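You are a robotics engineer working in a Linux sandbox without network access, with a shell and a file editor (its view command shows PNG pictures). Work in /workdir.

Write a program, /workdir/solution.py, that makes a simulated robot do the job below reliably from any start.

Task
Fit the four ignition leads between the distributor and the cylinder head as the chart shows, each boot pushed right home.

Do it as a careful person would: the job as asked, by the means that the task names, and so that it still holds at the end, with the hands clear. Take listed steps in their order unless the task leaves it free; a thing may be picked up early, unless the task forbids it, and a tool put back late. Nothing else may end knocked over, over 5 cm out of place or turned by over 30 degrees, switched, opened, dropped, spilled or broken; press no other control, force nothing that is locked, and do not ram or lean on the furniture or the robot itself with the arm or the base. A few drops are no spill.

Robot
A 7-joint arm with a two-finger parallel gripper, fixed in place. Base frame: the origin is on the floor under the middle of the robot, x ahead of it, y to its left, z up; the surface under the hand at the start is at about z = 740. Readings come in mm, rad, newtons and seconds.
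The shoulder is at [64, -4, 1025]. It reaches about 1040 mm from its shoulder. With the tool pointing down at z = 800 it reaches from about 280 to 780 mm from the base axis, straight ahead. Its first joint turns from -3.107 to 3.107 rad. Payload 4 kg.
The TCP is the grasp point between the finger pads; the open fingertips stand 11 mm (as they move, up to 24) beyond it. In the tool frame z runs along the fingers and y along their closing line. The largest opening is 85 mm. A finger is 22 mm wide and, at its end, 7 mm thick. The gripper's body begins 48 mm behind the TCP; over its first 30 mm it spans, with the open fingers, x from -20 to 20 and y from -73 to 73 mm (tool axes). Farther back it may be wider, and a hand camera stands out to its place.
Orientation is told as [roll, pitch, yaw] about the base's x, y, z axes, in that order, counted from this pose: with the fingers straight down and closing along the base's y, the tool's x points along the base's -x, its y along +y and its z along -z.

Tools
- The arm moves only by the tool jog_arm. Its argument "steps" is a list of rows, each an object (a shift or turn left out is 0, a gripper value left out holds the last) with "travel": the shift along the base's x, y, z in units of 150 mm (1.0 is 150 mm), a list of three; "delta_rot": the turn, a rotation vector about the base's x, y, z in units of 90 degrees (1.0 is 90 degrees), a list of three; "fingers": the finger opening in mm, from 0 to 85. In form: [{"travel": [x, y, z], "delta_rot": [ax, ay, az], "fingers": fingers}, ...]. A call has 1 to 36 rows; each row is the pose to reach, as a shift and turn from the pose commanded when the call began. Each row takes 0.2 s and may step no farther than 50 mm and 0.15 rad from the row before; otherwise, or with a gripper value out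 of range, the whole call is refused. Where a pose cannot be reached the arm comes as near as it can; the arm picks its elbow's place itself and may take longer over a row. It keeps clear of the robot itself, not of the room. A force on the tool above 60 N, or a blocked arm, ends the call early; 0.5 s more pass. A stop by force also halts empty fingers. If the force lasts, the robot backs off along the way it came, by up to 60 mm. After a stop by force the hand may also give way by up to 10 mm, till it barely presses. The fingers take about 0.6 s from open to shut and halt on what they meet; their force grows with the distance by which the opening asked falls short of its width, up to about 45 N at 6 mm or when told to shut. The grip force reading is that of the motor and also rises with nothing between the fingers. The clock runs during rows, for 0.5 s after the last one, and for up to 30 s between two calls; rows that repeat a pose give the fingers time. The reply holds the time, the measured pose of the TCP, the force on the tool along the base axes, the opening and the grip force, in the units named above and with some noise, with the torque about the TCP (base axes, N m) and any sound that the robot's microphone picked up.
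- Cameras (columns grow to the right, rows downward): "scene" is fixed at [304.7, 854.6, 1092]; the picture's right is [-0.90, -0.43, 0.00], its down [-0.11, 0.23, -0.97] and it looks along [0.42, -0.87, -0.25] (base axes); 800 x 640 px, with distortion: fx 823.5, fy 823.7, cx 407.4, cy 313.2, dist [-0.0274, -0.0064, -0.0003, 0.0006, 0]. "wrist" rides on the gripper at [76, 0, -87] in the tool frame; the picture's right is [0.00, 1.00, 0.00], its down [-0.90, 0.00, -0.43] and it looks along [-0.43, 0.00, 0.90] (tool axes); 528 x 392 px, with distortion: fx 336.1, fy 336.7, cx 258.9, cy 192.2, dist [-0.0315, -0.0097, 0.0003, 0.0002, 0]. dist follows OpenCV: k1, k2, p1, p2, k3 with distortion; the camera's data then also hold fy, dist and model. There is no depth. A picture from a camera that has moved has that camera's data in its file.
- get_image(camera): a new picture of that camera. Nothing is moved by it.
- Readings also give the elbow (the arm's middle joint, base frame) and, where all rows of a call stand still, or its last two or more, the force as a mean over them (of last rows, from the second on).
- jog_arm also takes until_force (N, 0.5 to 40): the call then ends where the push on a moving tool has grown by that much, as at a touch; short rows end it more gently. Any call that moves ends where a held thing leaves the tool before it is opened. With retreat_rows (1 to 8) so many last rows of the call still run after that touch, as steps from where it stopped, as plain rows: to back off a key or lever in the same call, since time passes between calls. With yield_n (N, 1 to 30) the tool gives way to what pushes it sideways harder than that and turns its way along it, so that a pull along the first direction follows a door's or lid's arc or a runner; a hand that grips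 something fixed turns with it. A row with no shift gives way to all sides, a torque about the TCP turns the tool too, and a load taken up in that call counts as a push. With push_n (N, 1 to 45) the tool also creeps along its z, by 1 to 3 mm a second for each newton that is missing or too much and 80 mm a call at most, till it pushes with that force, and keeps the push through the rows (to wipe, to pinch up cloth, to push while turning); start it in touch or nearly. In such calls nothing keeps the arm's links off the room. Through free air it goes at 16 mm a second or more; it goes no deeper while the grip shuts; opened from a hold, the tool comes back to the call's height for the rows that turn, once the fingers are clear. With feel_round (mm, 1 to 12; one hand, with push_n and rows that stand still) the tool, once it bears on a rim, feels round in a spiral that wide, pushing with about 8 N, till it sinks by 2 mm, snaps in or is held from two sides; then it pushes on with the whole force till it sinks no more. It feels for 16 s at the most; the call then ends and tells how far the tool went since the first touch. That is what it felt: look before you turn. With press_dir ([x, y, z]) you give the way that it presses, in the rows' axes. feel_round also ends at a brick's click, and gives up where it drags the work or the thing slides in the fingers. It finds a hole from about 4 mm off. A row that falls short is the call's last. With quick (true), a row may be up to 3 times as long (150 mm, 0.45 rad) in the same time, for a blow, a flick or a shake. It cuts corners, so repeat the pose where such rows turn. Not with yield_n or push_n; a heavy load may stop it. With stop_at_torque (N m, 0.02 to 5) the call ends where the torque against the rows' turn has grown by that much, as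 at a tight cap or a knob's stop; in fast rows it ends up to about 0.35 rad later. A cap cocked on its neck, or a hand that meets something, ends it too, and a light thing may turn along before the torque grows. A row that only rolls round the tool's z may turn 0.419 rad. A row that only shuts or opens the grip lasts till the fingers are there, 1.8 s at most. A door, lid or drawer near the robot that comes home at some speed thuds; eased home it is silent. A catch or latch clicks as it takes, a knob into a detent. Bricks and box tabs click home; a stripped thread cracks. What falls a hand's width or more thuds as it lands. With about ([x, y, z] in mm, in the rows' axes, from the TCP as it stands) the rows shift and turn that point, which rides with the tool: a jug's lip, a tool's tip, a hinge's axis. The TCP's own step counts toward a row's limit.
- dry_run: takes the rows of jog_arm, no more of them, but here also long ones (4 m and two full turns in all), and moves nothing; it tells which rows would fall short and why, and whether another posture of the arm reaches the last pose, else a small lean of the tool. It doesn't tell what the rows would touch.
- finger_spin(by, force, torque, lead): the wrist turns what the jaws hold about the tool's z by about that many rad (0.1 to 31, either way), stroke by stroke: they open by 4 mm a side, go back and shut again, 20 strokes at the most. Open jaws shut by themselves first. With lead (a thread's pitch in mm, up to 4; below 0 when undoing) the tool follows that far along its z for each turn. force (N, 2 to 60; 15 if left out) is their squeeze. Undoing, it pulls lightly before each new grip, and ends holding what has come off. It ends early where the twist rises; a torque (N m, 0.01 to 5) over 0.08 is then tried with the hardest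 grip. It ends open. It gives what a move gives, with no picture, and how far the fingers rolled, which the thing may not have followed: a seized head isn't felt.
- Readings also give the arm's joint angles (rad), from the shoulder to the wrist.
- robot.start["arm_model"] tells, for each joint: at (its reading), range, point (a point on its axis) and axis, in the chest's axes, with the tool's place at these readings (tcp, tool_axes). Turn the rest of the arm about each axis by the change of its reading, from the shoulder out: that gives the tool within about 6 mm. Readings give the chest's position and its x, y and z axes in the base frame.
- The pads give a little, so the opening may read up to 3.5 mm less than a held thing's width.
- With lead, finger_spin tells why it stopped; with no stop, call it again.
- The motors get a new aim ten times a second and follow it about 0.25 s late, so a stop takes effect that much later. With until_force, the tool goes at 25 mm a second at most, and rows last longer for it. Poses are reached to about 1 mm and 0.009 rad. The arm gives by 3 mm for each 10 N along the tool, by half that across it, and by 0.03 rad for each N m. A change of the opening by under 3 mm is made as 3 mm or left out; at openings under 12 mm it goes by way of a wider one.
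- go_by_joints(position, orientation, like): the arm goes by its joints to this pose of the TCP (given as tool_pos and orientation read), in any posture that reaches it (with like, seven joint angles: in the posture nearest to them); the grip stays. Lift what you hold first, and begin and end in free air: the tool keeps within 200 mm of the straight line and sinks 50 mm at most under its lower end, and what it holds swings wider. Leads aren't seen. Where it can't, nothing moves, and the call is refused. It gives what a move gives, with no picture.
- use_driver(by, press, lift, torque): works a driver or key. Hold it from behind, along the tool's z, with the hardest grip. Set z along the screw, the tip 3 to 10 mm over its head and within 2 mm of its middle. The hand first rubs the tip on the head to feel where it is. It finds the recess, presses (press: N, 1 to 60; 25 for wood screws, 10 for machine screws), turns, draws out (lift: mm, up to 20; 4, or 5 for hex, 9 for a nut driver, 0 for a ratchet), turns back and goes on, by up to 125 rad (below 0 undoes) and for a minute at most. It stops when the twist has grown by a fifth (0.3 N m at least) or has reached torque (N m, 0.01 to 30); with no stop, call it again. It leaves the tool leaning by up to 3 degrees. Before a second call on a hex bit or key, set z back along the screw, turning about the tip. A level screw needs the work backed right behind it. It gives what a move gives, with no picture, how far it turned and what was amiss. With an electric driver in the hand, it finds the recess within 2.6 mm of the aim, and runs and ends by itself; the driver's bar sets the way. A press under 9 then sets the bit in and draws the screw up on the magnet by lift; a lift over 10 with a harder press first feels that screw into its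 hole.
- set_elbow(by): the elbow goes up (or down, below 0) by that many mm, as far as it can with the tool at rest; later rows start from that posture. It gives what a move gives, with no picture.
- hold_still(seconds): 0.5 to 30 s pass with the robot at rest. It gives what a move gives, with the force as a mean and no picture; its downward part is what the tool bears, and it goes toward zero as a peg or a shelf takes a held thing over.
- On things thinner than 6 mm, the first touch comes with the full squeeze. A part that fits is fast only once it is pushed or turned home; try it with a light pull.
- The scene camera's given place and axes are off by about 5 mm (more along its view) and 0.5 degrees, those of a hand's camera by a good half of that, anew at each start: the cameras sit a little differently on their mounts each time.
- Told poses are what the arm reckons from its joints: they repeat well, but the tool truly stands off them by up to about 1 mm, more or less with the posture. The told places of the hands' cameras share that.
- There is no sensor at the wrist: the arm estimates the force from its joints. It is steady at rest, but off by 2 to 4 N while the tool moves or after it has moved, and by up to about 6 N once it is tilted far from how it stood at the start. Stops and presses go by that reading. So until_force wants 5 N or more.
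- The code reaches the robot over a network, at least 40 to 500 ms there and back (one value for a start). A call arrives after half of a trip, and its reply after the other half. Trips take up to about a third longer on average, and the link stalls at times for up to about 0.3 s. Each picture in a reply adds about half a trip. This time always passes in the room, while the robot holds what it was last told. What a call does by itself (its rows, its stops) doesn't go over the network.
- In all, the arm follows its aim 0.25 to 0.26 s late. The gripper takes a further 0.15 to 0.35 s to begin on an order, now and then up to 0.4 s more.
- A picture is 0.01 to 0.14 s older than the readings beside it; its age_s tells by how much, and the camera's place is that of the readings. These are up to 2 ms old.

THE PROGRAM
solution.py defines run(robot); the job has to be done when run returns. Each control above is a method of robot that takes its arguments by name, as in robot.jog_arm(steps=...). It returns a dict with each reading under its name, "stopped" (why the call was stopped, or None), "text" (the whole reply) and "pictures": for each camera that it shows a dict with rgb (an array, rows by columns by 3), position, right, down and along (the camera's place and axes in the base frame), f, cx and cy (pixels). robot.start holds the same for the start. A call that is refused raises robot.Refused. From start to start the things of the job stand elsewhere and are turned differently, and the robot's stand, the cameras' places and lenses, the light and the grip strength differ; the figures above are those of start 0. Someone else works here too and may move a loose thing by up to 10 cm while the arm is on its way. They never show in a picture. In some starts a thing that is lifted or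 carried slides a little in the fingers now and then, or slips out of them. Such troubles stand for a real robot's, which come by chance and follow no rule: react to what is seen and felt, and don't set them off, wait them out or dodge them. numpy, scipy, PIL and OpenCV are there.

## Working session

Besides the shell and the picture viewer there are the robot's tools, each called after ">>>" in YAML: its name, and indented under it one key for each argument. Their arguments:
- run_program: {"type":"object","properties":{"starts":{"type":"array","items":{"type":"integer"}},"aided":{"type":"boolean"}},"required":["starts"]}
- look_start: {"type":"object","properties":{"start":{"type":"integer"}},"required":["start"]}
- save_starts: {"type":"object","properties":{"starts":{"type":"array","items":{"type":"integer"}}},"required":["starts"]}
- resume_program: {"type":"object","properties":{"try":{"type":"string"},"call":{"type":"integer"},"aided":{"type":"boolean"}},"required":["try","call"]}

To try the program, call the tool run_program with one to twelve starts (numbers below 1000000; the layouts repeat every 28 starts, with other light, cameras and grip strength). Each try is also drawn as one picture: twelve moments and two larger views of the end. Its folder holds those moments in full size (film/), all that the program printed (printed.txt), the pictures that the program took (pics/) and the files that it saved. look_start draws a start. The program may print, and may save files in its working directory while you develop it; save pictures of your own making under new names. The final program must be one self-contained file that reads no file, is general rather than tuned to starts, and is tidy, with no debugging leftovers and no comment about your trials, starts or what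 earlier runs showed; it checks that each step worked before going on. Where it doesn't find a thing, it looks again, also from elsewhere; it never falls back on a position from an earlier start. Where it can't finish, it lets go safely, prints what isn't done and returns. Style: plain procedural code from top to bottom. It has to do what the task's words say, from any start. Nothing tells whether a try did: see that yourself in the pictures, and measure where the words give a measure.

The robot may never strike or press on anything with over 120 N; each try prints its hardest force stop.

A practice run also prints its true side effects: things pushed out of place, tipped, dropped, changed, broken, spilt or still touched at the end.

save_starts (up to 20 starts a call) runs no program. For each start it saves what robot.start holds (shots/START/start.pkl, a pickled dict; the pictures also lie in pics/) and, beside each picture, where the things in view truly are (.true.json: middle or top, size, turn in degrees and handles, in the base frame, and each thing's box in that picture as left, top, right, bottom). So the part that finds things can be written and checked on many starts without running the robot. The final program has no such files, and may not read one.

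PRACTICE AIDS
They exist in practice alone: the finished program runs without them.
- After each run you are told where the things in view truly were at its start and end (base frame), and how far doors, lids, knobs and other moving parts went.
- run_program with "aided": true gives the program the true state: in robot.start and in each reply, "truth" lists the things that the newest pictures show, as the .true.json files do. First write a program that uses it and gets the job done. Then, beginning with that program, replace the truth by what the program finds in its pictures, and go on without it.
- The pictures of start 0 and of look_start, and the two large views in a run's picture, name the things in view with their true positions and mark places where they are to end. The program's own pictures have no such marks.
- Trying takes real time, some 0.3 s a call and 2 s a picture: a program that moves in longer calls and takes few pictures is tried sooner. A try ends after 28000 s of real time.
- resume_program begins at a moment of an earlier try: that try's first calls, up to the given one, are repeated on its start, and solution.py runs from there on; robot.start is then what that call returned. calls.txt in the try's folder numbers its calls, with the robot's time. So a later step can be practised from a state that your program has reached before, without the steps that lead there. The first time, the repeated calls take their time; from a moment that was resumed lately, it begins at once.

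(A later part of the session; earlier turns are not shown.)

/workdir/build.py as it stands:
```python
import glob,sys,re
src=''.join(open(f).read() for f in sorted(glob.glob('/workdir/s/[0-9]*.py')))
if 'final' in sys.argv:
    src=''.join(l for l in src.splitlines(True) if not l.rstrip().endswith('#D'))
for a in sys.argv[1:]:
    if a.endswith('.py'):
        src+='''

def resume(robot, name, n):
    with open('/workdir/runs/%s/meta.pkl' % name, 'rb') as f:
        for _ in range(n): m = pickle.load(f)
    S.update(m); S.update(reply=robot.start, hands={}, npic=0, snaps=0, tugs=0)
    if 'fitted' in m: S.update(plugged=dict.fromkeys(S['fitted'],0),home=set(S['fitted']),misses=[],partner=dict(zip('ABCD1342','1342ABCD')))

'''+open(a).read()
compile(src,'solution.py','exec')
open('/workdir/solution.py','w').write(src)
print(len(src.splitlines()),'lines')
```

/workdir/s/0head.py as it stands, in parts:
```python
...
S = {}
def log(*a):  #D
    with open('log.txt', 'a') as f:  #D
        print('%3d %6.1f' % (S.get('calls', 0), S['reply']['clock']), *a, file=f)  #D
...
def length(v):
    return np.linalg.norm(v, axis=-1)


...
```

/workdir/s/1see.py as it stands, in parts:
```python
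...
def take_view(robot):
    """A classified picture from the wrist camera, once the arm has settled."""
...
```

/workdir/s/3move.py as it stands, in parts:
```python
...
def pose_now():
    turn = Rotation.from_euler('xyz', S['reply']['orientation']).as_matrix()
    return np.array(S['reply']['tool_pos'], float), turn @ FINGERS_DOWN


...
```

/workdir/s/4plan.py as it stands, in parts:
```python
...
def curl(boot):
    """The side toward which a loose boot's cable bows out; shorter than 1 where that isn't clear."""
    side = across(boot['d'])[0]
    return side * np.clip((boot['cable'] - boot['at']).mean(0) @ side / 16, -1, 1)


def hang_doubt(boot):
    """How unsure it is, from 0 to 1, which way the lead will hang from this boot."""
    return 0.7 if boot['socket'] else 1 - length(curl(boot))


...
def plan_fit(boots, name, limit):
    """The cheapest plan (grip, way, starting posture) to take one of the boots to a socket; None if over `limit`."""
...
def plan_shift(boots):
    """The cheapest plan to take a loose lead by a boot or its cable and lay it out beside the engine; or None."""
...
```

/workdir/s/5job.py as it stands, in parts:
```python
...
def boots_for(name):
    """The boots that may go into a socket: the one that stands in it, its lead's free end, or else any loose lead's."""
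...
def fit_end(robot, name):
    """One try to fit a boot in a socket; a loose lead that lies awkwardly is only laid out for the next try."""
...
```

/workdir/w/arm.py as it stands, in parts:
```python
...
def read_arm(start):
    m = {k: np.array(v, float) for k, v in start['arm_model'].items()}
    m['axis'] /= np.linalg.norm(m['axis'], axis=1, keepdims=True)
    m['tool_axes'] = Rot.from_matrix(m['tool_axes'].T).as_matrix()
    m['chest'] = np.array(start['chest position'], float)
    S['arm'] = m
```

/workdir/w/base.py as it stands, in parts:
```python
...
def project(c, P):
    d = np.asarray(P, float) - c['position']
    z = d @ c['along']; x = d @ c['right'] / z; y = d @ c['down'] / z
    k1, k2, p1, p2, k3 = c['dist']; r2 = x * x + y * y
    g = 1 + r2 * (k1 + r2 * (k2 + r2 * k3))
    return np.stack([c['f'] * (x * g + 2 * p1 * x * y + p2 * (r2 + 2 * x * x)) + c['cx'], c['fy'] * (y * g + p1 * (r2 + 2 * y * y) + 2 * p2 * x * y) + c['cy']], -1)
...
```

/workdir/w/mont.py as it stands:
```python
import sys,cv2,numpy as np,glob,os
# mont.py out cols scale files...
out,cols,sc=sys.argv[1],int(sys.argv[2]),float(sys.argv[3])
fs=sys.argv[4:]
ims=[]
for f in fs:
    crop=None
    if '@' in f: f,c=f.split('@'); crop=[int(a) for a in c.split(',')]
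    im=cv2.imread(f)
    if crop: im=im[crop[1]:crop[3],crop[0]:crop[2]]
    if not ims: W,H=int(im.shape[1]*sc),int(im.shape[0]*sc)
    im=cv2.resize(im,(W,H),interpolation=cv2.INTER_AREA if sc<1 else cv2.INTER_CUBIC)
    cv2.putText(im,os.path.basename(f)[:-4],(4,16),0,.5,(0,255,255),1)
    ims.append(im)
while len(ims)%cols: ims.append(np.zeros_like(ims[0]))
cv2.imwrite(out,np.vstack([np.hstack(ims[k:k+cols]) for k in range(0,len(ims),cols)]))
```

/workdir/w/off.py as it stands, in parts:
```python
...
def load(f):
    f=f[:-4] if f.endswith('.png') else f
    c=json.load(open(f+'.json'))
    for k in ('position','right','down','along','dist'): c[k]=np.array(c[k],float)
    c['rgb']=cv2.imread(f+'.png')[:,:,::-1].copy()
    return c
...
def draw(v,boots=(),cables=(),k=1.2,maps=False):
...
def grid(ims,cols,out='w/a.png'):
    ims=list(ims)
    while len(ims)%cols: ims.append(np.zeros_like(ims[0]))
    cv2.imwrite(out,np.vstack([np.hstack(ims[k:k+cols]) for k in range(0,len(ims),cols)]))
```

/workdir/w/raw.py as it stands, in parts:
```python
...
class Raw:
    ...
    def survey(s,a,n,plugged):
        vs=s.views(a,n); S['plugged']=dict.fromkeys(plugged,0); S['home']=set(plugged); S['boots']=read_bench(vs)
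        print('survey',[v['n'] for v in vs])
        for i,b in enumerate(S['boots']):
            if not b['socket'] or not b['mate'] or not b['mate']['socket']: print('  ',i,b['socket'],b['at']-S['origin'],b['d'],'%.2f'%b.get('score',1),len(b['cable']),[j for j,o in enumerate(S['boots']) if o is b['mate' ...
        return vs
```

```bash
cd /workdir && grep -n "^def " s/1see.py s/3move.py | cut -d: -f3- | tr '\n' ' '; echo; cat w/raw.py w/off.py; ls -t w/*.py | head -12; ls w/keep
```

```text
def project(view, P): def sight_line(view, pixel): def sample(image, pixels): def remount(view, mount): def classify(view, width): def cable_ridge(maps): def as_view(picture): def take_view(robot): def redness(rgb): def find_engine(view): def centre_socket(view, guess, reach): def calibrate(views, origin, yaw): def glyph_shape(mask): def name_glyphs(masks, characters): def chart_in(view): def boot_score(views, at, d, needed=2.0): def boot_outline(view, at, d): def rough_edges(view, P, N, kind, span): def fine_edges(view, P, N): def fit_boot(views, at, d, doubt=(30.0, 1.0), spans=(3.5, 2.5, 1.5, 1.5)): def outline_match(view, at, d): def find_pins(views): def all_directions(): def best_boot(views, at, d, least): def find_boots(views): def is_new(boot, boots): def middle(boot): def tail(boot): def both_ends(boot): def trace_cable(views, boot, others, homing): def boot_at_end(views, cable): def bareness(views, name): def standing_height(views, name): def join(boot, other, cable): def is_fitted(boot): def may_join(boot, other): def read_bench(views): def pose_now(): def posture_now(): def force_now(): def jog(robot, steps, **options): def set_fingers(robot, width): def move(robot, poses, step=30.0, turn=0.13, **options): def nudge(robot, shift): def raised(q, height): def route_cost(route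, width, balls): def go_to(robot, q): def best_route(start, goal): def travel(robot, goal): def leg_stops(a, b): def eye_postures(eye, target, near, rolls): def look(robot, eye, target, rolls=(-30, -15, 0, 15, 30)): 
# helpers for runs without meta
exec(open('/workdir/w/o.py').read())
class Raw:
    def __init__(s,name):
        s.dir=glob.glob('/workdir/runs/'+name)[0]; st=int(s.dir.split('start')[1])
        s.calls=[int(l.split()[0]) for l in open(s.dir+'/calls.txt') if 'get_image' in l]
        s.fs=sorted(glob.glob(s.dir+'/pics/*.png'),key=lambda f:int(os.path.basename(f).split('_')[0]))[2:]
        start=pickle.load(open('/workdir/shots/%d/start.pkl'%st,'rb'))
        S.update(reply=start,arm=read_arm(start),mount=np.zeros(6),hands={},snaps=0,stops=0,boots=[],plugged={},home=set(),misses=[],partner=dict(zip('ABCD1342','1342ABCD')))
        cf=s.dir+'/calib.pkl'
        if not os.path.exists(cf):
            vs=[prep(load(f),85) for f in s.fs[:6]]
            _,S['origin'],S['yaw']=find_engine(vs[0]); calibrate(vs,S['origin'],S['yaw'])
            pickle.dump({k:S[k] for k in('mount','origin','yaw','sockets')},open(cf,'wb'))
        S.update(pickle.load(open(cf,'rb')))
    def views(s,a,n=1,width=85):
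        i=int(np.searchsorted(s.calls,a)); out=[]
        for k in range(i,i+n):
            v=prep(load(s.fs[k]),width); v['n']=s.calls[k]; out.append(v)
        return out
    def survey(s,a,n,plugged):
        vs=s.views(a,n); S['plugged']=dict.fromkeys(plugged,0); S['home']=set(plugged); S['boots']=read_bench(vs)
        print('survey',[v['n'] for v in vs])
        for i,b in enumerate(S['boots']):
            if not b['socket'] or not b['mate'] or not b['mate']['socket']: print('  ',i,b['socket'],b['at']-S['origin'],b['d'],'%.2f'%b.get('score',1),len(b['cable']),[j for j,o in enumerate(S['boots']) if o is b['mate']])
        return vs
import json,sys,glob,os
exec(open('/workdir/w/base.py').read())
def load(f):
    f=f[:-4] if f.endswith('.png') else f
    c=json.load(open(f+'.json'))
    for k in ('position','right','down','along','dist'): c[k]=np.array(c[k],float)
    c['rgb']=cv2.imread(f+'.png')[:,:,::-1].copy()
    return c
def tri(obs):
    A=np.zeros((3,3));b=np.zeros(3)
    for c,uv in obs:
        d=unit(rays(c,uv)[0]);M=np.eye(3)-np.outer(d,d);A+=M;b+=M@c['position']
    return np.linalg.solve(A,b)
def rect(c,ctr,half,res):
    g=np.arange(-half,half+1e-6,res); X,Y=np.meshgrid(-g,-g,indexing='ij')
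    P=np.stack([X+ctr[0],Y+ctr[1],X*0+ctr[2]],-1); uv=project(c,P).astype(np.float32)
    return cv2.remap(c['rgb'],uv[...,0],uv[...,1],cv2.INTER_CUBIC)
for _f in ('fix','arm','hand','see'): exec(open(f'/workdir/w/{_f}.py').read())
def true_boots(T):
    out=[]
    tails=[np.array(c) for t in T if t['name']=='ignition lead' for c in t['corners']]
    for t in T:
        if 'boot' in t['name']:
            c=np.array(t['centre']); k=min(tails,key=lambda a:abs(np.linalg.norm(a-c)-25))
            out.append((c,unit(c-k),t['yaw'],t.get('tilt',0)))
    return out
def draw(v,boots=(),cables=(),k=1.2,maps=False):
    im=(v['maps'][...,:3]*255).astype(np.uint8) if maps else v['rgb']
    im=cv2.resize(im,None,fx=k,fy=k,interpolation=cv2.INTER_CUBIC)
    for b in boots:
        for u in (project(v,boot_outline(v,b['at'],b['d'])[0])+.5)*k:
            if np.abs(u).max()<5000: cv2.circle(im,tuple(int(a) for a in u),0 if k<2 else 1,(0,255,0),-1)
    for i,c in enumerate(cables):
        cv2.polylines(im,[((project(v,c)+.5)*k).astype(np.int32)],False,[(255,255,0),(255,0,255),(255,255,255),(255,128,0)][i%4],1)
    return im[:,:,::-1]
def grid(ims,cols,out='w/a.png'):
    ims=list(ims)
    while len(ims)%cols: ims.append(np.zeros_like(ims[0]))
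    cv2.imwrite(out,np.vstack([np.hstack(ims[k:k+cols]) for k in range(0,len(ims),cols)]))
w/cs.py
w/x4.py
w/peek.py
w/x3.py
w/t28.py
w/r6.py
w/cmp.py
w/reg.py
w/r5.py
w/r4.py
w/tr.py
w/r3.py
036_start300
038_start328
039_start270
```

```bash
cd /workdir && sed -n '/^def boot_score/,/^def boot_outline/p; /^def find_pins/,$p' s/1see.py; cat w/o.py w/reg.py
```

```text
def boot_score(views, at, d, needed=2.0):
    """How well boots (rows of `at` and `d`) match the views, from 0 to 1; full marks take `needed` views."""
    spots = np.array([(s, t) for s in (-6, -16, -26) for t in (-4.5, 4.5)]
                     + [(-34, 0), (6, 0), (11, 0), (-44, 0), (-47, 0)]
                     + [(s, t) for s in (-5, -18, -32) for t in (-11.5, 11.5)])
    total = weight = 0
    for v in views:
        side = np.cross(d, unit(at - v['position']))
        sine = length(side)
        side = side / (sine[:, None] + 1e-9)
        m = sample(v['maps'], project(v, at[:, None] + spots[:, :1] * d[:, None] + spots[:, 1:] * side[:, None]))
        ends = (m[:, 7:9, BRASS].mean(1) + 0.15) * (m[:, 9:11, BLUE].mean(1) + 0.15) / 1.15 ** 2
        fit = m[:, :7, RUBBER].mean(1) ** 2 * np.sqrt(ends) * (1 - 0.6 * m[:, 11:, RUBBER].mean(1))
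        w = ramp(m[:, :11, SHOWN].mean(1), 0.8, 1.0) * ramp(sine, 0.25, 0.55) * in_sight(v, (at - 15 * d).mean(0))
        total, weight = total + w * fit, weight + w
    return total / np.maximum(weight, needed)


def boot_outline(view, at, d):
def find_pins(views):
    """Places where brass next to rubber shows in more than one view."""
    pins = []
    for v in views:
        brass = cv2.morphologyEx((v['maps'][..., BRASS] > 0.5).astype(np.uint8), cv2.MORPH_CLOSE, np.ones((3, 3)))
        rubber = cv2.morphologyEx((v['maps'][..., RUBBER] > 0.5).astype(np.uint8), cv2.MORPH_OPEN, np.ones((5, 5)))
        _, label, stats, middles = cv2.connectedComponentsWithStats(brass)
        for i in np.unique(label[cv2.dilate(rubber, np.ones((9, 9))) > 0]):
            if i == 0 or not 8 < stats[i, cv2.CC_STAT_AREA] < 2000:
                continue
            P = v['position'] + np.arange(80, 750, 2.5)[:, None] * sight_line(v, middles[i])
            P = P[(P[:, 2] > BENCH_Z - 80) & (P[:, 2] < BENCH_Z + 200) & (solid_gap(P) > -6)]
            if len(P) < 3:
                continue
            agree = sum(sample(u['maps'], project(u, P))[:, BRASS] for u in views if u is not v)
            agree = np.convolve(agree, [1 / 3] * 3, 'same')
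            for _ in range(2):
                j = np.argmax(agree)
                if agree[j] > 0.4 and all(length(P[j] - pin) > 3 for pin in pins):
                    pins.append(P[j])
                agree[max(j - 6, 0):j + 7] = 0
    return pins


def all_directions():
    k = np.arange(700) + 0.5
    z = 1 - 2 * k / len(k)
    return np.stack([np.sqrt(1 - z * z) * np.cos(k * 2.39996), np.sqrt(1 - z * z) * np.sin(k * 2.39996), z], 1)


def best_boot(views, at, d, least):
    """The best of many guesses at a loose boot, fitted to the views; None if it scores under `least`."""
    score = boot_score(views, at, d)
    j = np.argmax(score)
    if score[j] < least:
        return None
    at, d = fit_boot(views, at[j], d[j], (10.0, 0.5))
    return {'at': at, 'd': d, 'socket': None, 'mate': None, 'score': boot_score(views, at[None], d[None])[0]}


def find_boots(views):
    """The loose boots whose pins the views show, best first; one may be listed twice."""
    directions = all_directions()
    found = [best_boot(views, pin - 7.5 * directions, directions, 0.3) for pin in find_pins(views)]
    return sorted([b for b in found if b and b['score'] > 0.45], key=lambda b: -b['score'])


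def is_new(boot, boots):
    return all(length(middle(boot) - middle(b)) > 11 for b in boots)


def middle(boot):
    return boot['at'] - 15 * boot['d']


def tail(boot):
    return boot['at'] - BOOT * boot['d']


def both_ends(boot):
    return [boot, boot['mate']] if boot['mate'] else [boot]


def trace_cable(views, boot, others, homing):
    """Follows the cable from a boot's tail through space, drawn toward the others' tails if `homing`.

    Gives the cable's points as far as it is seen, and its ways to other boots as (cost, points, boot, other).
    """
    step = 5.0
    bends = np.array([(0, 0)] + [(r * np.cos(a + r * 9), r * np.sin(a + r * 9))
                                 for r, n in ((0.1, 6), (0.22, 8), (0.4, 10)) for a in np.arange(n) * 2 * np.pi / n])
    paths, heads, cost, seen = tail(boot)[None, None], -boot['d'][None], np.zeros(1), np.ones((1, 1))
    links = []
    for n in range(1, int((CABLE + 20) / step)):
        a, b = across(heads)
        h = unit(heads[:, None] + bends[:, :1] * a[:, None] + bends[:, 1:] * b[:, None])
        P = paths[:, -1:] + step * h
        m = np.array([sample(v['ridge'], project(v, P)) * in_sight(v, P[0, 0]) for v in views])
        good = ((m[..., 0] * m[..., 1]).sum(0) + 0.25) / (m[..., 1].sum(0) + 0.5)
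        total = (cost[:, None] + 1 - good + 1.5 * (bends ** 2).sum(1)
                 + 0.3 * ramp(P[..., 2], BENCH_Z + 2, BENCH_Z - 2)).ravel()
        astray = np.min([length(P - tail(o)) for o in others], 0).ravel() + n * step - CABLE if homing else 0
        order = np.argsort(total + 0.3 * np.maximum(astray, 0))[:2500]
        cell = np.floor(np.concatenate([P / 1.5, h / 0.2], 2).reshape(-1, 6)[order]) @ (997 ** 0.5) ** np.arange(6)
        order = order[np.sort(np.unique(cell, return_index=True)[1])[:250]]
        parent = order // len(bends)
        paths = np.concatenate([paths[parent], P.reshape(-1, 1, 3)[order]], 1)
        seen = np.concatenate([seen[parent], good.reshape(-1, 1)[order]], 1)
        heads, cost = h.reshape(-1, 3)[order], total[order]
        for other in others if n * step > CABLE - 25 else ():
            there = np.flatnonzero((length(paths[:, -1] - tail(other)) < 5) & (heads @ other['d'] > 0.6))
            if len(there) and cost[there[0]] / n < 0.5:
                links.append(((cost[there[0]] + 0.1 * abs(n * step - CABLE)) / n, paths[there[0]], boot, other))
    return paths[0][:np.argmax(np.cumsum(seen[0] - 0.55)) + 1], links


def boot_at_end(views, cable):
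    """The boot at the end of a cable that was followed all the way, even with its pin hidden; or None."""
    if length(np.diff(cable, axis=0)).sum() < CABLE - 30 or cable[-1, 2] > BENCH_Z + 200:
        return None
    directions = all_directions()
    directions = directions[directions @ unit(cable[-3] - cable[-7]) > 0.5]
    at = (cable[-6:, None] + BOOT * directions).reshape(-1, 3)
    return best_boot(views, at, np.tile(directions, (6, 1)), 0.03)


def bareness(views, name):
    """How bright the views are where a socket's boot would be, against its surroundings; under a half with a boot."""
    socket, offsets, shares = S['sockets'][name], np.arange(-16, 17), [0.5]
    for v in views:
        side = unit(np.cross(UP, v['position'] - socket))
        pixels = project(v, socket + np.arange(0, BODY, 2)[:, None, None] * UP + offsets[:, None] * side)
        r, _, b = sample(v['rgb'], pixels).transpose(2, 0, 1)
        seen = (sample(v['maps'], pixels)[..., SHOWN] > 0.99) & (b < r + 10)
        if seen.any():
            shares += list(r[seen & (np.abs(offsets) <= 5)] / (np.percentile(r[seen], 80) + 1))
    S.setdefault('fill', {})[name] = round(float(np.mean(shares)), 2)  #D
    return np.mean(shares)


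def standing_height(views, name):
    """How far the boot in a socket stands proud of it, by where its cable begins in the views."""
    socket, heights, evidence = S['sockets'][name], np.arange(-3, PIN, 0.25), 0
    for v in views:
        level = unit(v['position'] - socket) * (1, 1, 0)
        near = unit(level)
        seated = socket + (BOOT - 0.5) * UP + 2.7 * near + np.outer(np.arange(-3, 4), np.cross(UP, near))
        m = sample(v['maps'], project(v, seated + heights[:, None, None] * UP))
        evidence = evidence + level @ level * (m[..., SHOWN].min(1) / 2 - m[..., BLUE].max(1))
    return heights[np.argmax(np.cumsum(evidence))]


def join(boot, other, cable):
    boot.update(mate=other, cable=cable)
    other.update(mate=boot, cable=cable[::-1])


def is_fitted(boot):
    """Whether a boot belongs to a lead that is plugged in at both ends."""
    return S['partner'].get(boot['socket']) in S['plugged']


def may_join(boot, other):
    """Whether two boots can be the ends of one lead."""
    if is_fitted(boot) or is_fitted(other):
        return is_fitted(boot) and S['partner'][boot['socket']] == other['socket']
    return boot is not other and length(tail(boot) - tail(other)) < CABLE


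def read_bench(views):
    """All boots in the views, loose or in a socket, each with its cable and the boot at its other end."""
    boots = [{'at': S['sockets'][name] + height * UP, 'd': -UP, 'socket': name, 'mate': None}
             for name, height in S['plugged'].items()]
    for boot in find_boots(views):
        if is_new(boot, boots):
            boots.append(boot)
    for homing in (False, True):
        single, links = [b for b in boots if b['mate'] is None], []
        for boot in single:
            others = [b for b in single if may_join(boot, b)]
            if others or not homing:
                cable, ways = trace_cable(views, boot, others, homing)
                boot.setdefault('cable', cable)
                links += ways
        for _, cable, boot, other in sorted(links, key=lambda link: link[0]):
            if boot['mate'] is None and other['mate'] is None:
                join(boot, other, cable)
                boot['link'] = other['link'] = _ + homing  #D
        for boot in single:
            if homing or boot['mate'] or is_fitted(boot):
                continue
            other = boot_at_end(views, boot['cable'])
            if other and (other['score'] > 0.2 or boot['socket']) and is_new(other, boots):
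                join(boot, other, boot['cable'][:np.argmin(length(boot['cable'] - tail(other))) + 1])
                boots.append(other)
    # The last two ends belong together, even where the cable between them can't be followed.
    ends = [b for b in boots if b['mate'] is None and not is_fitted(b)]
    if len(boots) == len(SOCKETS) and len(ends) == 2 and may_join(*ends) and ends[1].get('score', 0) > 0.52:
        join(*ends, np.linspace(tail(ends[0]), tail(ends[1]), 30))
    return boots


import json,sys,glob,os
exec(compile(''.join(open(f).read() for f in sorted(glob.glob('/workdir/s/[0-9]*.py'))),'/workdir/solution.py','exec'))
def log(*a): print(*a)
def load(f):
    f=f[:-4] if f.endswith('.png') else f
    c=json.load(open(f+'.json'))
    for k in ('position','right','down','along','dist'): c[k]=np.array(c[k],float)
    c['rgb']=cv2.imread(f+'.png')[:,:,::-1].astype(np.float32)
    return c
def prep(v,width):
    v=remount(v,S['mount']); v['maps']=classify(v,width); v['ridge']=cable_ridge(v['maps']); return v
class Run:
    def __init__(s,name):
        s.dir=glob.glob('/workdir/runs/'+name)[0]; s.meta=[None]
        with open(s.dir+'/meta.pkl','rb') as f:
            while 1:
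                try: s.meta.append(pickle.load(f))
                except EOFError: break
        s.files=sorted(glob.glob(s.dir+'/pics/*_wrist.png'),key=lambda f:int(os.path.basename(f).split('_')[0]))
    def state(s,n):
        S.update(s.meta[n]); S.setdefault('hands',{})
        if 'fitted' in s.meta[n]: S.update(plugged=dict.fromkeys(S['fitted'],0),home=set(S['fitted']),misses=[],partner=dict(zip('ABCD1342','1342ABCD')))
    def view(s,n):
        s.state(n); v=prep(load(s.files[n]),S['reply']['grip_width']); v['n']=n; return v
def draw(v,boots=(),k=1.2,maps=False):
    im=(v['maps'][...,:3]*255).astype(np.uint8) if maps else v['rgb'].astype(np.uint8)
    im=cv2.resize(im,None,fx=k,fy=k,interpolation=cv2.INTER_CUBIC)
    for i,b in enumerate(boots):
        for u in (project(v,boot_outline(v,b['at'],b['d'])[0])+.5)*k:
            if np.abs(u).max()<5000: cv2.circle(im,tuple(int(a) for a in u),0 if k<2 else 1,(0,255,0),-1)
        if 'cable' in b:
            cv2.polylines(im,[((project(v,b['cable'])+.5)*k).astype(np.int32)],False,[(255,255,0),(255,0,255),(255,255,255),(255,128,0)][i%4],1)
            u=(project(v,b['at'])+.5)*k
            if np.abs(u).max()<5000: cv2.putText(im,str(i),(int(u[0])+8,int(u[1])),0,.5,(0,255,0),1)
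    cv2.putText(im,str(v.get('n','')),(4,16),0,.6,(255,255,0),2)
    return im[:,:,::-1]
def grid(ims,cols,out='/workdir/w/a.png'):
    ims=list(ims)
    while len(ims)%cols: ims.append(np.zeros_like(ims[0]))
    cv2.imwrite(out,np.vstack([np.hstack(ims[k:k+cols]) for k in range(0,len(ims),cols)]))
# reg.py srcdir runs... : plans at each measured state
import sys,glob,os,re,time,json
exec(open('/workdir/w/o.py').read().replace('/workdir/s/','/workdir/'+sys.argv[1]+'/'))
def log(*a): pass
for pat in sys.argv[2:]:
  for d in sorted(glob.glob('/workdir/runs/'+pat)):
    r=Run(os.path.basename(d)); ns=None
    for l in open(d+'/log.txt'):
        m=re.match(r' *(\d+) +([\d.]+) +(.*)',l)
        if not m: continue
        s=m[3]
        if s.startswith('survey'): ns=eval(s[s.index('['):s.index(']')+1])
        if s.startswith('=====') and ns[-1]+1<len(r.meta):
            name=s.split()[1]; r.state(ns[-1]+1); S['misses']=[]
            loose = not {name, S['partner'][name]} & set(S['plugged'])
            t=time.process_time(); p=plan_fit(boots_for(name),name,min(6+4*int(s.split()[2]),16) if loose else 14)
            print(os.path.basename(d)[:3],d.split('start')[1],m[1],name,p and re.sub(r'swing \[.*\]','',p['info']).replace('kind','').replace('False','F').replace('True','T'),p and np.round(p['boot']['at']-S['origin'])[:2],flush=True)
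```

>>> save_starts:
  starts: [270,328]

```text
shots/270: start.pkl, pics/000_scene.true.json, pics/000_wrist.true.json
shots/328: start.pkl, pics/000_scene.true.json, pics/000_wrist.true.json
```

```bash
cd /workdir && cat > w/u1.py <<'E'
exec(open('/workdir/w/raw.py').read())
r=Raw('039_start270')
print(S['origin'],S['yaw'])
ims=[]
for a,n in ((681,5),(697,7),(719,7),(741,7),(806,7),(1101,5),(1117,4),(1142,7)):
    vs=r.survey(a,n,'ABCD123')
    for b in S['boots']:
        if b['socket']=='C': print('    cable end',b['cable'][-1]-S['origin'],len(b['cable']))
    p=plan_fit(boots_for('4'),'4',14)
    vs.sort(key=lambda v:length(project(v,S['sockets']['C']+[30,-50,30])-[264,170]))
    ims+=[draw(v,S['boots'],k=0.75) for v in vs[:2]]
grid(ims,4)
E
python3 w/u1.py 2>&1 | cut -c1-220
```

```text
calib [-1.1  -5.37 -2.94 -4.8  -2.75  4.23  3.18  2.97  0.96 -0.04  0.03  0.11  0.17] 46 46
[495.18 -90.03 740.  ] -0.04242213324953505
survey [682, 685, 688, 691, 694]
   2 C [-28.02 -27.98  57.36] [-0. -0. -1.] 1.00 49 [7]
   7 None [ 1.13 24.78 70.8 ] [ 0.49  0.16 -0.86] 0.32 49 [2]
    cable end [-19.89  17.71 103.98] 49
plan 4 877 0 None
survey [698, 701, 704, 707, 710, 713, 716]
   2 C [-28.02 -27.98  57.36] [-0. -0. -1.] 1.00 50 [7]
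   7 None [ 5.32 26.57 72.72] [ 0.61  0.19 -0.77] 0.24 50 [2]
    cable end [-20.4   15.8  104.75] 50
plan 4 886 0 None
survey [720, 723, 726, 729, 732, 735, 738]
   2 C [-28.02 -27.98  57.36] [-0. -0. -1.] 1.00 49 [7]
   7 None [ 1.1  24.75 70.95] [ 0.51  0.16 -0.85] 0.30 49 [2]
    cable end [-21.29  17.37 103.59] 49
plan 4 877 0 None
survey [742, 745, 748, 751, 754, 757, 760]
   2 C [-28.02 -27.98  57.36] [-0. -0. -1.] 1.00 51 [7]
   7 None [ 6.19 27.61 72.98] [ 0.63  0.23 -0.74] 0.24 51 [2]
    cable end [-21.68  14.01 100.82] 51
plan 4 844 0 None
survey [807, 810, 813, 816, 819, 822, 825]
   2 C [-28.02 -27.98  57.36] [-0. -0. -1.] 1.00 1 []
    cable end [-28.02 -27.98  97.36] 1
plan 4 0 0 None
survey [1102, 1105, 1108, 1111, 1114]
   2 C [-28.02 -27.98  57.36] [-0. -0. -1.] 1.00 49 [8]
   7 None [ 75.1   -8.95 151.42] [ 0.76 -0.57 -0.32] 0.54 54 []
   8 None [ 54.97  50.47 108.67] [ 0.77  0.28 -0.57] 0.09 49 [2]
    cable end [ 27.53  40.27 132.07] 49
plan 4 854 0 None
survey [1118, 1121, 1124, 1127]
   1 B [ 27.98 -28.02  57.36] [-0. -0. -1.] 1.00 54 []
   2 C [-28.02 -27.98  57.36] [-0. -0. -1.] 1.00 45 [8]
   6 3 [129.01 -33.99  63.53] [-0. -0. -1.] 1.00 43 []
   7 None [ 69.83  -6.92 159.95] [ 0.74 -0.48 -0.47] 0.47 54 []
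   8 None [ 38.34  77.17 139.73] [ 0.01  0.94 -0.33] 0.07 45 [2]
    cable end [ 37.99  39.13 150.82] 45
plan 4 1091 0 None
survey [1142, 1145, 1148, 1151, 1154, 1157, 1160]
   2 C [-28.02 -27.98  57.36] [-0. -0. -1.] 1.00 44 []
   7 None [ 75.58  -9.1  150.79] [ 0.79 -0.56 -0.26] 0.48 51 []
    cable end [ 40.57  36.19 152.44] 44
plan 4 0 0 None
```

View /workdir/w/a.png

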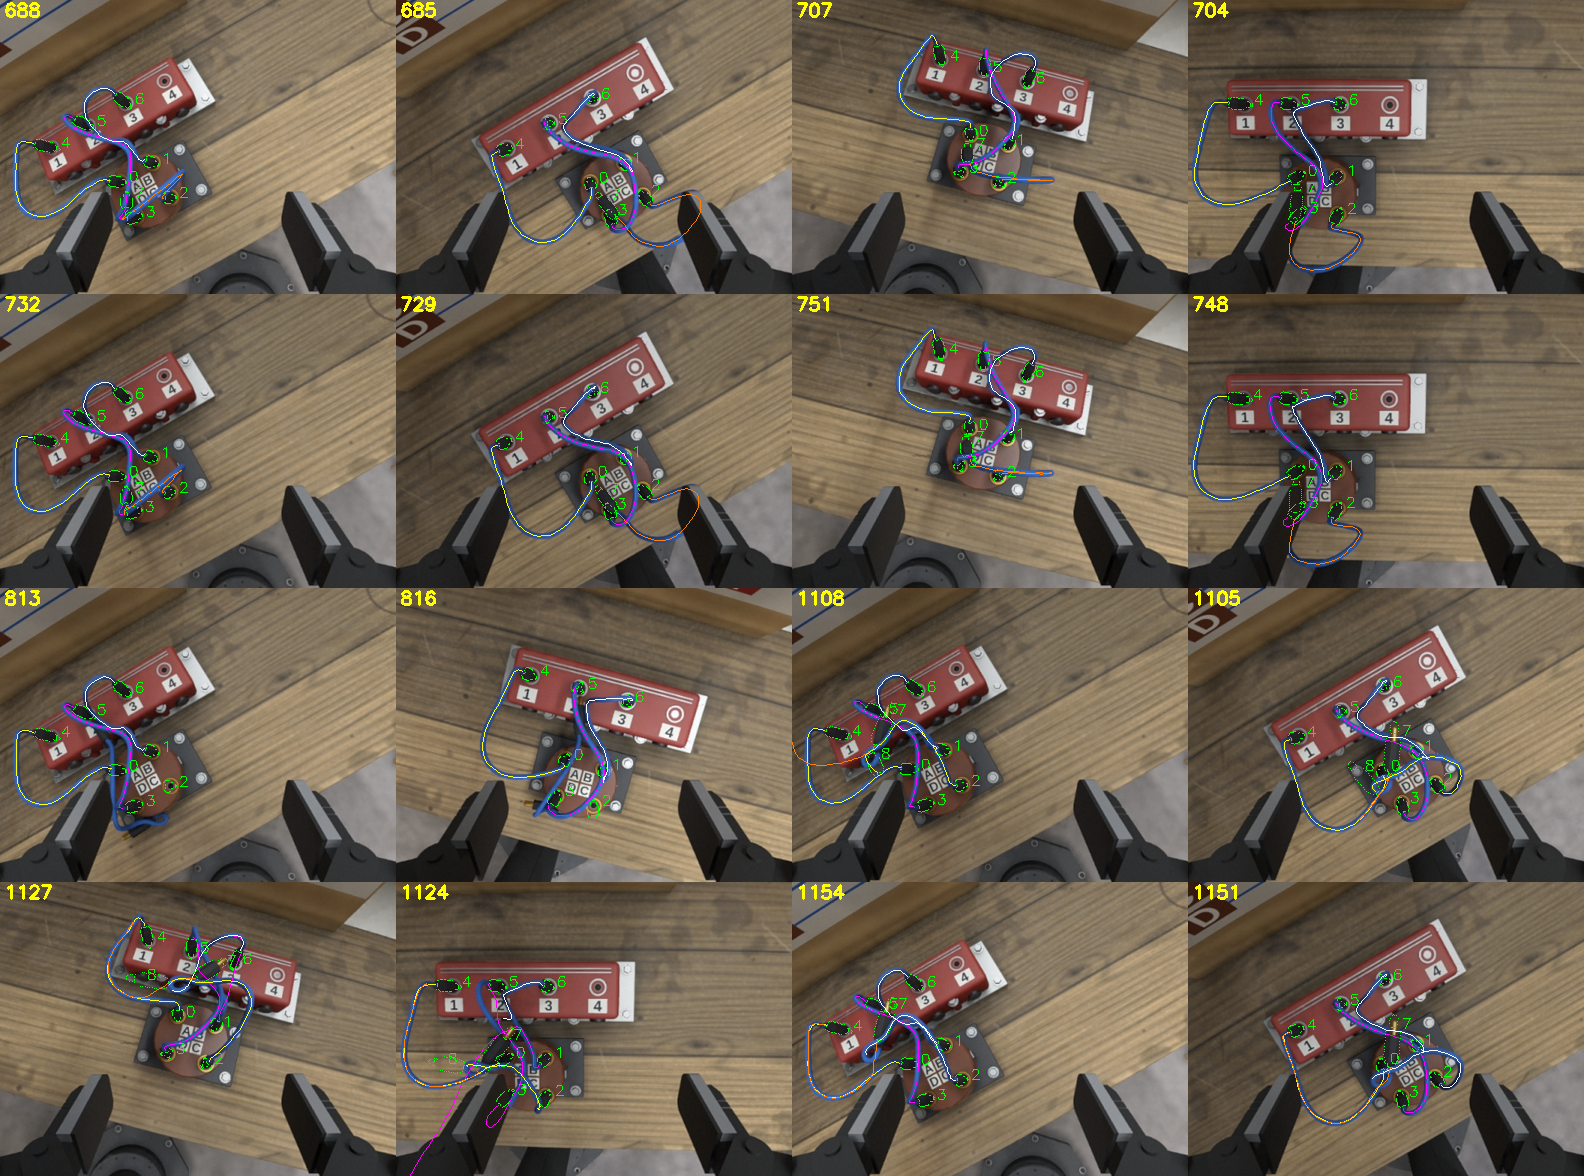

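```bash
cd /workdir && cat > w/u2.py <<'E'
exec(open('/workdir/w/raw.py').read())
ims=[]
for name,sv in (('039_start270',((557,7),(594,7))),('038_start328',((439,7),(476,7)))):
    r=Raw(name)
    for k,(a,n) in enumerate(sv):
        vs=r.survey(a,n,'ABD123')
        bs=boots_for('C')
        for b in bs: print('    curl',curl(b),'doubt',hang_doubt(b))
        S['misses']=[None]*k
        p=plan_fit(bs,'C',6+4*k)
        if not p:
            plan_fit(bs,'C',16); plan_shift(bs)
        c=bs[0]['cable'].mean(0)
        vs.sort(key=lambda v:length(project(v,c)-[264,150]))
        ims+=[draw(v,[],k=0.75) for v in vs[:2]]
grid(ims,4)
E
python3 w/u2.py 2>&1 | cut -c1-250
```

```text
survey [558, 561, 564, 567, 570, 573, 576]
   6 None [-36.69 168.23   7.66] [-0.95  0.3  -0.02] 0.93 51 [7]
   7 None [229.05  62.62   7.77] [ 0.89 -0.46 -0.06] 0.62 51 [6]
    curl [ 0.3   0.95 -0.  ] doubt 0.0
    curl [ 0.46  0.89 -0.  ] doubt 1.1102230246251565e-16
plan C 18 0 None
plan C 206 24 ('kind (75, True, 4.5) w 28 grip 7.45 static 10.70 carry 0.04 strain 0.62 about -108 swing [ 419. -274.  740.] lean 225', array([724.23, -27.41, 747.77]), array([-0.29,  0.94, -0.66,  1.22,  0.75,  1.03,  2.19]))
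shift plan 872 (((90, False, 5.8), 0.9166666666666666, np.float64(0.3), np.float64(0.9534977058474468), np.float64(0.07685251344912057), 240, -1), array([458.97,  78.05, 747.67]), array([-0.36,  0.67, -0.8 ,  1.89,  0.65,  0.85,  2.05]))
survey [595, 598, 601, 604, 607, 610, 613]
   6 None [236.15 250.49  10.25] [1.   0.08 0.05] 0.94 50 [7]
   7 None [-62.09 244.55   8.93] [-1.    0.02 -0.01] 0.93 50 [6]
    curl [-0.08  1.   -0.  ] doubt 0.0
    curl [ 0.02  1.   -0.  ] doubt 1.1102230246251565e-16
plan C 258 10 ('kind (35, False, 5.8) w 28 grip 0.40 static 3.08 carry 0.00 strain 0.76 about -155 swing [ 430. -236.  740.] lean 210', array([731.34, 160.45, 750.25]), array([ 0.73,  0.88,  0.53,  2.1 , -0.02, -0.71, -0.48]))
calib [ 0.17 -0.63 -3.87 -1.85  0.02 -4.26 -0.05  2.1   0.07  0.01  0.    0.01  0.14] 44 44
survey [441, 444, 447, 450, 453, 456, 459]
   6 None [-68.81 111.65   6.5 ] [-1.    0.03 -0.01] 0.81 37 []
    curl [ 0.03  1.   -0.  ] doubt 0.0
plan C 76 2 None
plan C 76 43 ('kind (65, False, 5.8) w 28 grip 1.00 static 9.81 carry 0.00 strain 4.83 about 76 swing [ 559. -215.  740.] lean 255', array([527.14, 221.75, 746.5 ]), array([ 0.44,  1.07,  0.31,  0.85,  2.77, -1.67, -0.21]))
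shift plan 256 (((90, False, 5.8), 0.9166666666666666, np.float64(0.3), np.float64(1.1039315233695597), np.float64(0.07862473061941046), 240, -1), array([527.64, 221.74, 746.51]), array([ 0.05,  0.83, -0.68,  1.48,  0.58,  1.03,  2.24]))
survey [478, 481, 484, 487, 490, 493, 496]
   6 None [204.27 182.53  10.93] [ 0.82 -0.57  0.06] 0.86 49 [7]
   7 None [-65.8  241.21   6.5 ] [-1.    0.03 -0.05] 0.81 49 [6]
    curl [-0.48 -0.7   0.  ] doubt 0.1511837741785903
    curl [ 0.02  0.66 -0.  ] doubt 0.3416500565403858
plan C 182 41 ('kind (35, False, 5.8) w 28 grip 0.51 static 7.12 carry 0.00 strain 1.02 about -40 swing [ 602. -177.  740.] lean 285', array([800.21, 292.64, 750.93]), array([ 0.73,  1.26, -0.14,  0.82,  1.27,  1.22, -1.96]))
```

View /workdir/w/a.png

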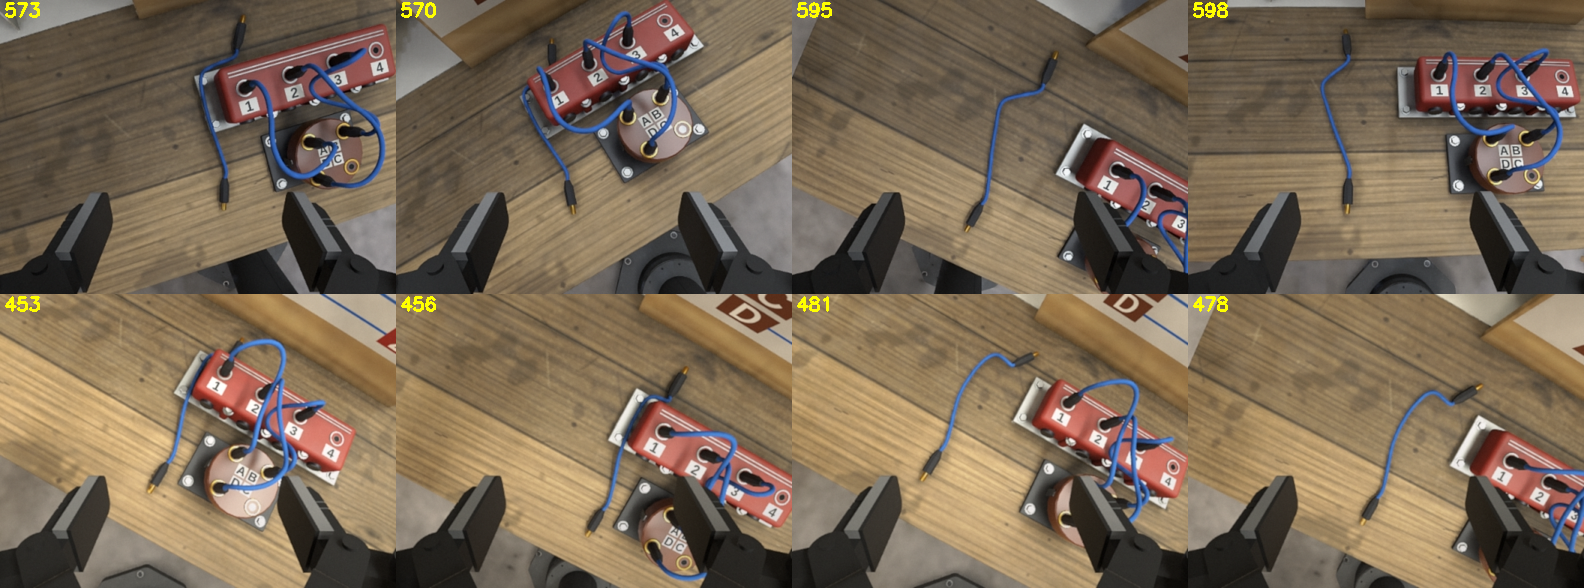

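```bash
cd /workdir && sed -n '/^def take_view/,/^def redness/p' s/1see.py; sed -n '/^def jog/,/^def raised/p' s/3move.py; cat > w/x5.py <<'E'
def setup(robot, name, plugged):
    st = int(name.split('start')[1])
    start = pickle.load(open('/workdir/shots/%d/start.pkl' % st, 'rb'))
    S.update(reply=robot.start, arm=read_arm(start), hands={}, snaps=0, tugs=0, boots=[], misses=[], calls=0,
             plugged=dict.fromkeys(plugged, 0), home=set(plugged), partner=dict(zip('ABCD1342', '1342ABCD')))
    S.update(pickle.load(open('/workdir/w/keep/calib%d.pkl' % st, 'rb')))


carry0 = carry
def carry(robot, way, pull=12):
    if len(way) != 8 or pull != 12:
        return carry0(robot, way, pull)
    for pose in way:
        if not carry0(robot, [pose], pull):
            return False
        r = robot.get_image(camera='scene'); S['calls'] += 1
        log('hang', pose_now()[0] - S['origin'], [(np.round(np.array(t['centre']) - S['origin']), t.get('tilt')) for t in r.get('truth', []) if 'boot' in t['name'] and not 805 < t['centre'][2] < 817])
        take_view(robot)
    return True


def run(robot):
    setup(robot, NAME, 'ABD123')
    survey(robot)
    S['misses'] = [None]
    fit_end(robot, 'C')
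    survey(robot, -1)
    plan_fit(boots_for('4'), '4', 14)
E
cp runs/039_start270/calib.pkl w/keep/calib270.pkl; cp runs/038_start328/calib.pkl w/keep/calib328.pkl; (echo "NAME='039_start270'"; cat w/x5.py) > w/x6.py; python3 build.py w/x6.py; sed -n 588,597p runs/039_start270/calls.txt;  sed -n 472,479p runs/038_start328/calls.txt
```

```text
def take_view(robot):
    """A classified picture from the wrist camera, once the arm has settled."""
    S['reply'] = robot.hold_still(seconds=0.5)
    reply = robot.get_image(camera='wrist')
    S['calls'] = S.get('calls', 0) + 2; S['truth'] = reply.get('truth'); S['npic'] = S.get('npic', 0) + 1  #D
    view = remount(as_view(reply['pictures']['wrist']), S['mount'])
    view['maps'] = classify(view, S['reply']['grip_width'])
    view['ridge'] = cable_ridge(view['maps'])
    view['n'] = S['npic']  #D
    pickle.dump({k: S.get(k) for k in ('reply', 'truth', 'mount', 'origin', 'yaw', 'sockets', 'plugged', 'home', 'misses', 'partner', 'boots', 'npic', 'arm')}, open('meta.pkl', 'ab'))  #D
    return view


# ---------------------------------------------------------------- finding the sockets

def redness(rgb):
def jog(robot, steps, **options):
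    S['reply'] = robot.jog_arm(steps=steps, **options)
    S['snaps'] += 'snap' in (S['reply'].get('heard') or '')
    S['calls'] = S.get('calls', 0) + 1  #D
    if S['reply']['stopped'] or S['reply'].get('heard'): log('   jog:', S['reply']['stopped'], S['reply'].get('heard'), force_now())  #D
    return S['reply']


def set_fingers(robot, width):
    if abs(S['reply']['grip_width'] - width) > 3:
        jog(robot, [{'fingers': float(width)}])


def move(robot, poses, step=30.0, turn=0.13, **options):
    """Takes the tool through the poses; tells whether it arrived."""
    p0, R0 = pose_now()
    rows = between([(p0, R0)] + list(poses), step, turn)
    for first in range(0, len(rows), 36):
        part = rows[first:first + 36]
        steps = [{'travel': ((p - p0) / 150).tolist(), 'delta_rot': (turn_of(R @ R0.T) / (np.pi / 2)).tolist()}
                 for p, R in part]
        if jog(robot, steps, **options)['stopped']:
            return False
        p0, R0 = part[-1]
    p, R = pose_now()
    if length(p - p0) > 2 or length(turn_of(R @ R0.T)) > 0.03: log('   short', p - p0, turn_of(R @ R0.T), posture_now())  #D
    return length(p - p0) < 4 and length(turn_of(R @ R0.T)) < 0.05


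def nudge(robot, shift):
    """Shifts the pose that the arm aims at, wherever the tool is held back; gives the reply."""
    rows = int(np.ceil(length(shift) / 8 + 0.01))
    return jog(robot, [{'travel': (shift * min(k / rows, 1) / 150).tolist()} for k in range(1, rows + 2)])


def raised(q, height):
1709 lines
588 1010.6 s get_image
589 1011.7 s jog_arm
590 1015.3 s jog_arm
591 1016.8 s go_by_joints
592 1018.2 s jog_arm
593 1025.7 s go_by_joints
594 1026.8 s hold_still
595 1026.9 s get_image
596 1031.0 s go_by_joints
597 1032.1 s hold_still
472 1048.2 s jog_arm
473 1052.1 s jog_arm
474 1053.9 s go_by_joints
475 1055.9 s jog_arm
476 1063.8 s go_by_joints
477 1065.3 s hold_still
478 1065.8 s get_image
479 1070.2 s go_by_joints
```

>>> resume_program:
  try: "039_start270"
  call: 592
  aided: true

```text
start 270: the program ran to its end; ended at 1241 s after 143 calls; force stops 0; side effects: none; picture: runs/041_start270/film.png
truly, at the start (base frame, mm): ignition lead middle [609.0, 50.0, 753.0]; ignition lead boot middle [471.0, 74.0, 747.0], turned 72.0 degrees; ignition lead boot middle [713.0, -22.0, 747.0], turned 62.0 degrees; ignition lead middle [533.0, 220.0, 744.0]; ignition lead boot middle [410.0, 167.0, 747.0], turned 103.0 degrees; ignition lead boot middle [667.0, 227.0, 747.0], turned 103.0 degrees; ignition lead middle [585.0, -320.0, 744.0]; ignition lead boot middle [451.0, -311.0, 747.0], turned 97.0 degrees; ignition lead boot middle [713.0, -281.0, 747.0], turned 97.0 degrees; ignition lead middle [577.0, -398.0, 744.0]; ignition lead boot middle [444.0, -422.0, 747.0], turned 111.0 degrees; ignition lead boot middle [691.0, -329.0, 747.0], turned 111.0 degrees
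truly, at the end (base frame, mm): ignition lead middle [469.0, -122.0, 886.0]; ignition lead boot middle [482.0, -63.0, 822.0], turned 7.0 degrees; ignition lead boot middle [467.0, -118.0, 809.0], turned -127.0 degrees; ignition lead middle [552.0, -6.0, 874.0]; ignition lead boot middle [523.0, -62.0, 809.0], turned 67.0 degrees; ignition lead boot middle [624.0, 12.0, 815.0], turned 142.0 degrees; ignition lead middle [584.0, -100.0, 850.0]; ignition lead boot middle [523.0, -118.0, 809.0], turned 53.0 degrees; ignition lead boot middle [624.0, -124.0, 815.0], turned -122.0 degrees; ignition lead middle [540.0, -80.0, 868.0]; ignition lead boot middle [467.0, -62.0, 809.0], turned -36.0 degrees; ignition lead boot middle [624.0, -56.0, 815.0], turned -80.0 degrees
```

```bash
cd /workdir && grep -v "push" runs/041_start270/log.txt | grep -E "plan|hang|hand|press|seated|shut" | cut -c1-190; ls runs/041_start270/pics/*scene.png | tr '\n' ' '; python3 w/mont.py w/a.png 4 0.72 $(ls runs/041_start270/pics/*scene.png | tail -10 | head -8 | sed 's/$/@200,0,750,520/')
```

```text
 21 1053.8 plan C 261 13 ('kind (25, False, 5.8) w 28 grip 0.50 static 2.77 carry 0.00 strain 0.79 about -170 swing [ 450. -202.  740.] lean 195', array([730.58, 161.06, 748.25]), array([ 0.
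 33 1078.0 plan C 159 13 ('kind (35, False, 5.8) w 28 grip 0.40 static 3.08 carry 0.00 strain 0.77 about -155 swing [ 430. -236.  740.] lean 210', array([730.59, 160.8 , 748.47]), array([ 0.
 41 1089.8 shut 15.7 46.7 [-0.23 -0.15  0.44] [ 1.7 -1.   3.1]
 43 1090.9 hand 11 [-0.15  0.15 -0.1 ] [ 0. -0. -0.] 15.7 ERR [ 0.56 -0.55  0.6 ] tilt 90/90 yaw 95/95.0
 45 1092.9 hang [206.22 248.63  55.1 ] [(array([-48., 244.,   8.]), 90), (array([223., 250.,  37.]), 90)]
 49 1097.4 hang [184.22 250.53 115.  ] [(array([-51., 243.,  11.]), 74), (array([201., 252.,  98.]), 90)]
 53 1114.6 hang [ 20.92 216.73 453.8 ] [(array([-146.,  229.,  298.]), 19), (array([ 18., 217., 430.]), 44)]
 57 1131.4 hang [ -63.08 -143.77  453.9 ] [(array([ 93., -87., 296.]), 18), (array([ -60., -142.,  430.]), 44)]
 61 1139.7 hang [ -80.18 -155.07  299.  ] [(array([ 54., -70., 211.]), 27), (array([ -66., -147.,  281.]), 8)]
 65 1147.5 hang [ -80.28 -153.67  154.2 ] [(array([-17., -39.,  81.]), 31), (array([ -66., -146.,  136.]), 8)]
 69 1154.7 hang [-42.68 -37.17 131.6 ] [(array([-13.,  25.,  81.]), 28), (array([-29., -29., 114.]), 8)]
 73 1157.7 hang [-43.08 -35.67 107.7 ] [(array([-13.,  26.,  82.]), 26), (array([-29., -27.,  90.]), 8)]
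 78 1160.3 hand 20 [-0.26  0.47 -0.17] [ 0.  0. -0.] 14.8 ERR [ 1.3  -0.15  1.28] tilt 0/8 yaw 105/-126.0
 85 1167.4 press C rim [2.3 0.  2.7]
 88 1169.7 hand 21 [-0.25  0.28 -0.16] [ 0.  0. -0.] 14.8 ERR [1.89 0.24 1.11] tilt 0/8 yaw 89/-126.0
 94 1175.8 press C rim [-0.7  0.2  1.7]
 97 1178.1 hand 22 [-0.41  0.47 -0.27] [ 0.  0. -0.] 14.8 ERR [1.57 0.42 0.96] tilt 5/3 yaw 120/-127.0
118 1204.9 press C home [3.  1.  0.8]
125 1215.1 seated C home 0.0
143 1241.0 plan 4 0 0 None
runs/041_start270/pics/692_scene.png runs/041_start270/pics/696_scene.png runs/041_start270/pics/700_scene.png runs/041_start270/pics/704_scene.png runs/041_start270/pics/708_scene.png runs/041_start270/pics/712_scene.png runs/041_start270/pics/716_scene.png runs/041_start270/pics/720_scene.png runs/041_start270/pics/723_scene.png runs/041_start270/pics/773_scene.png 
```

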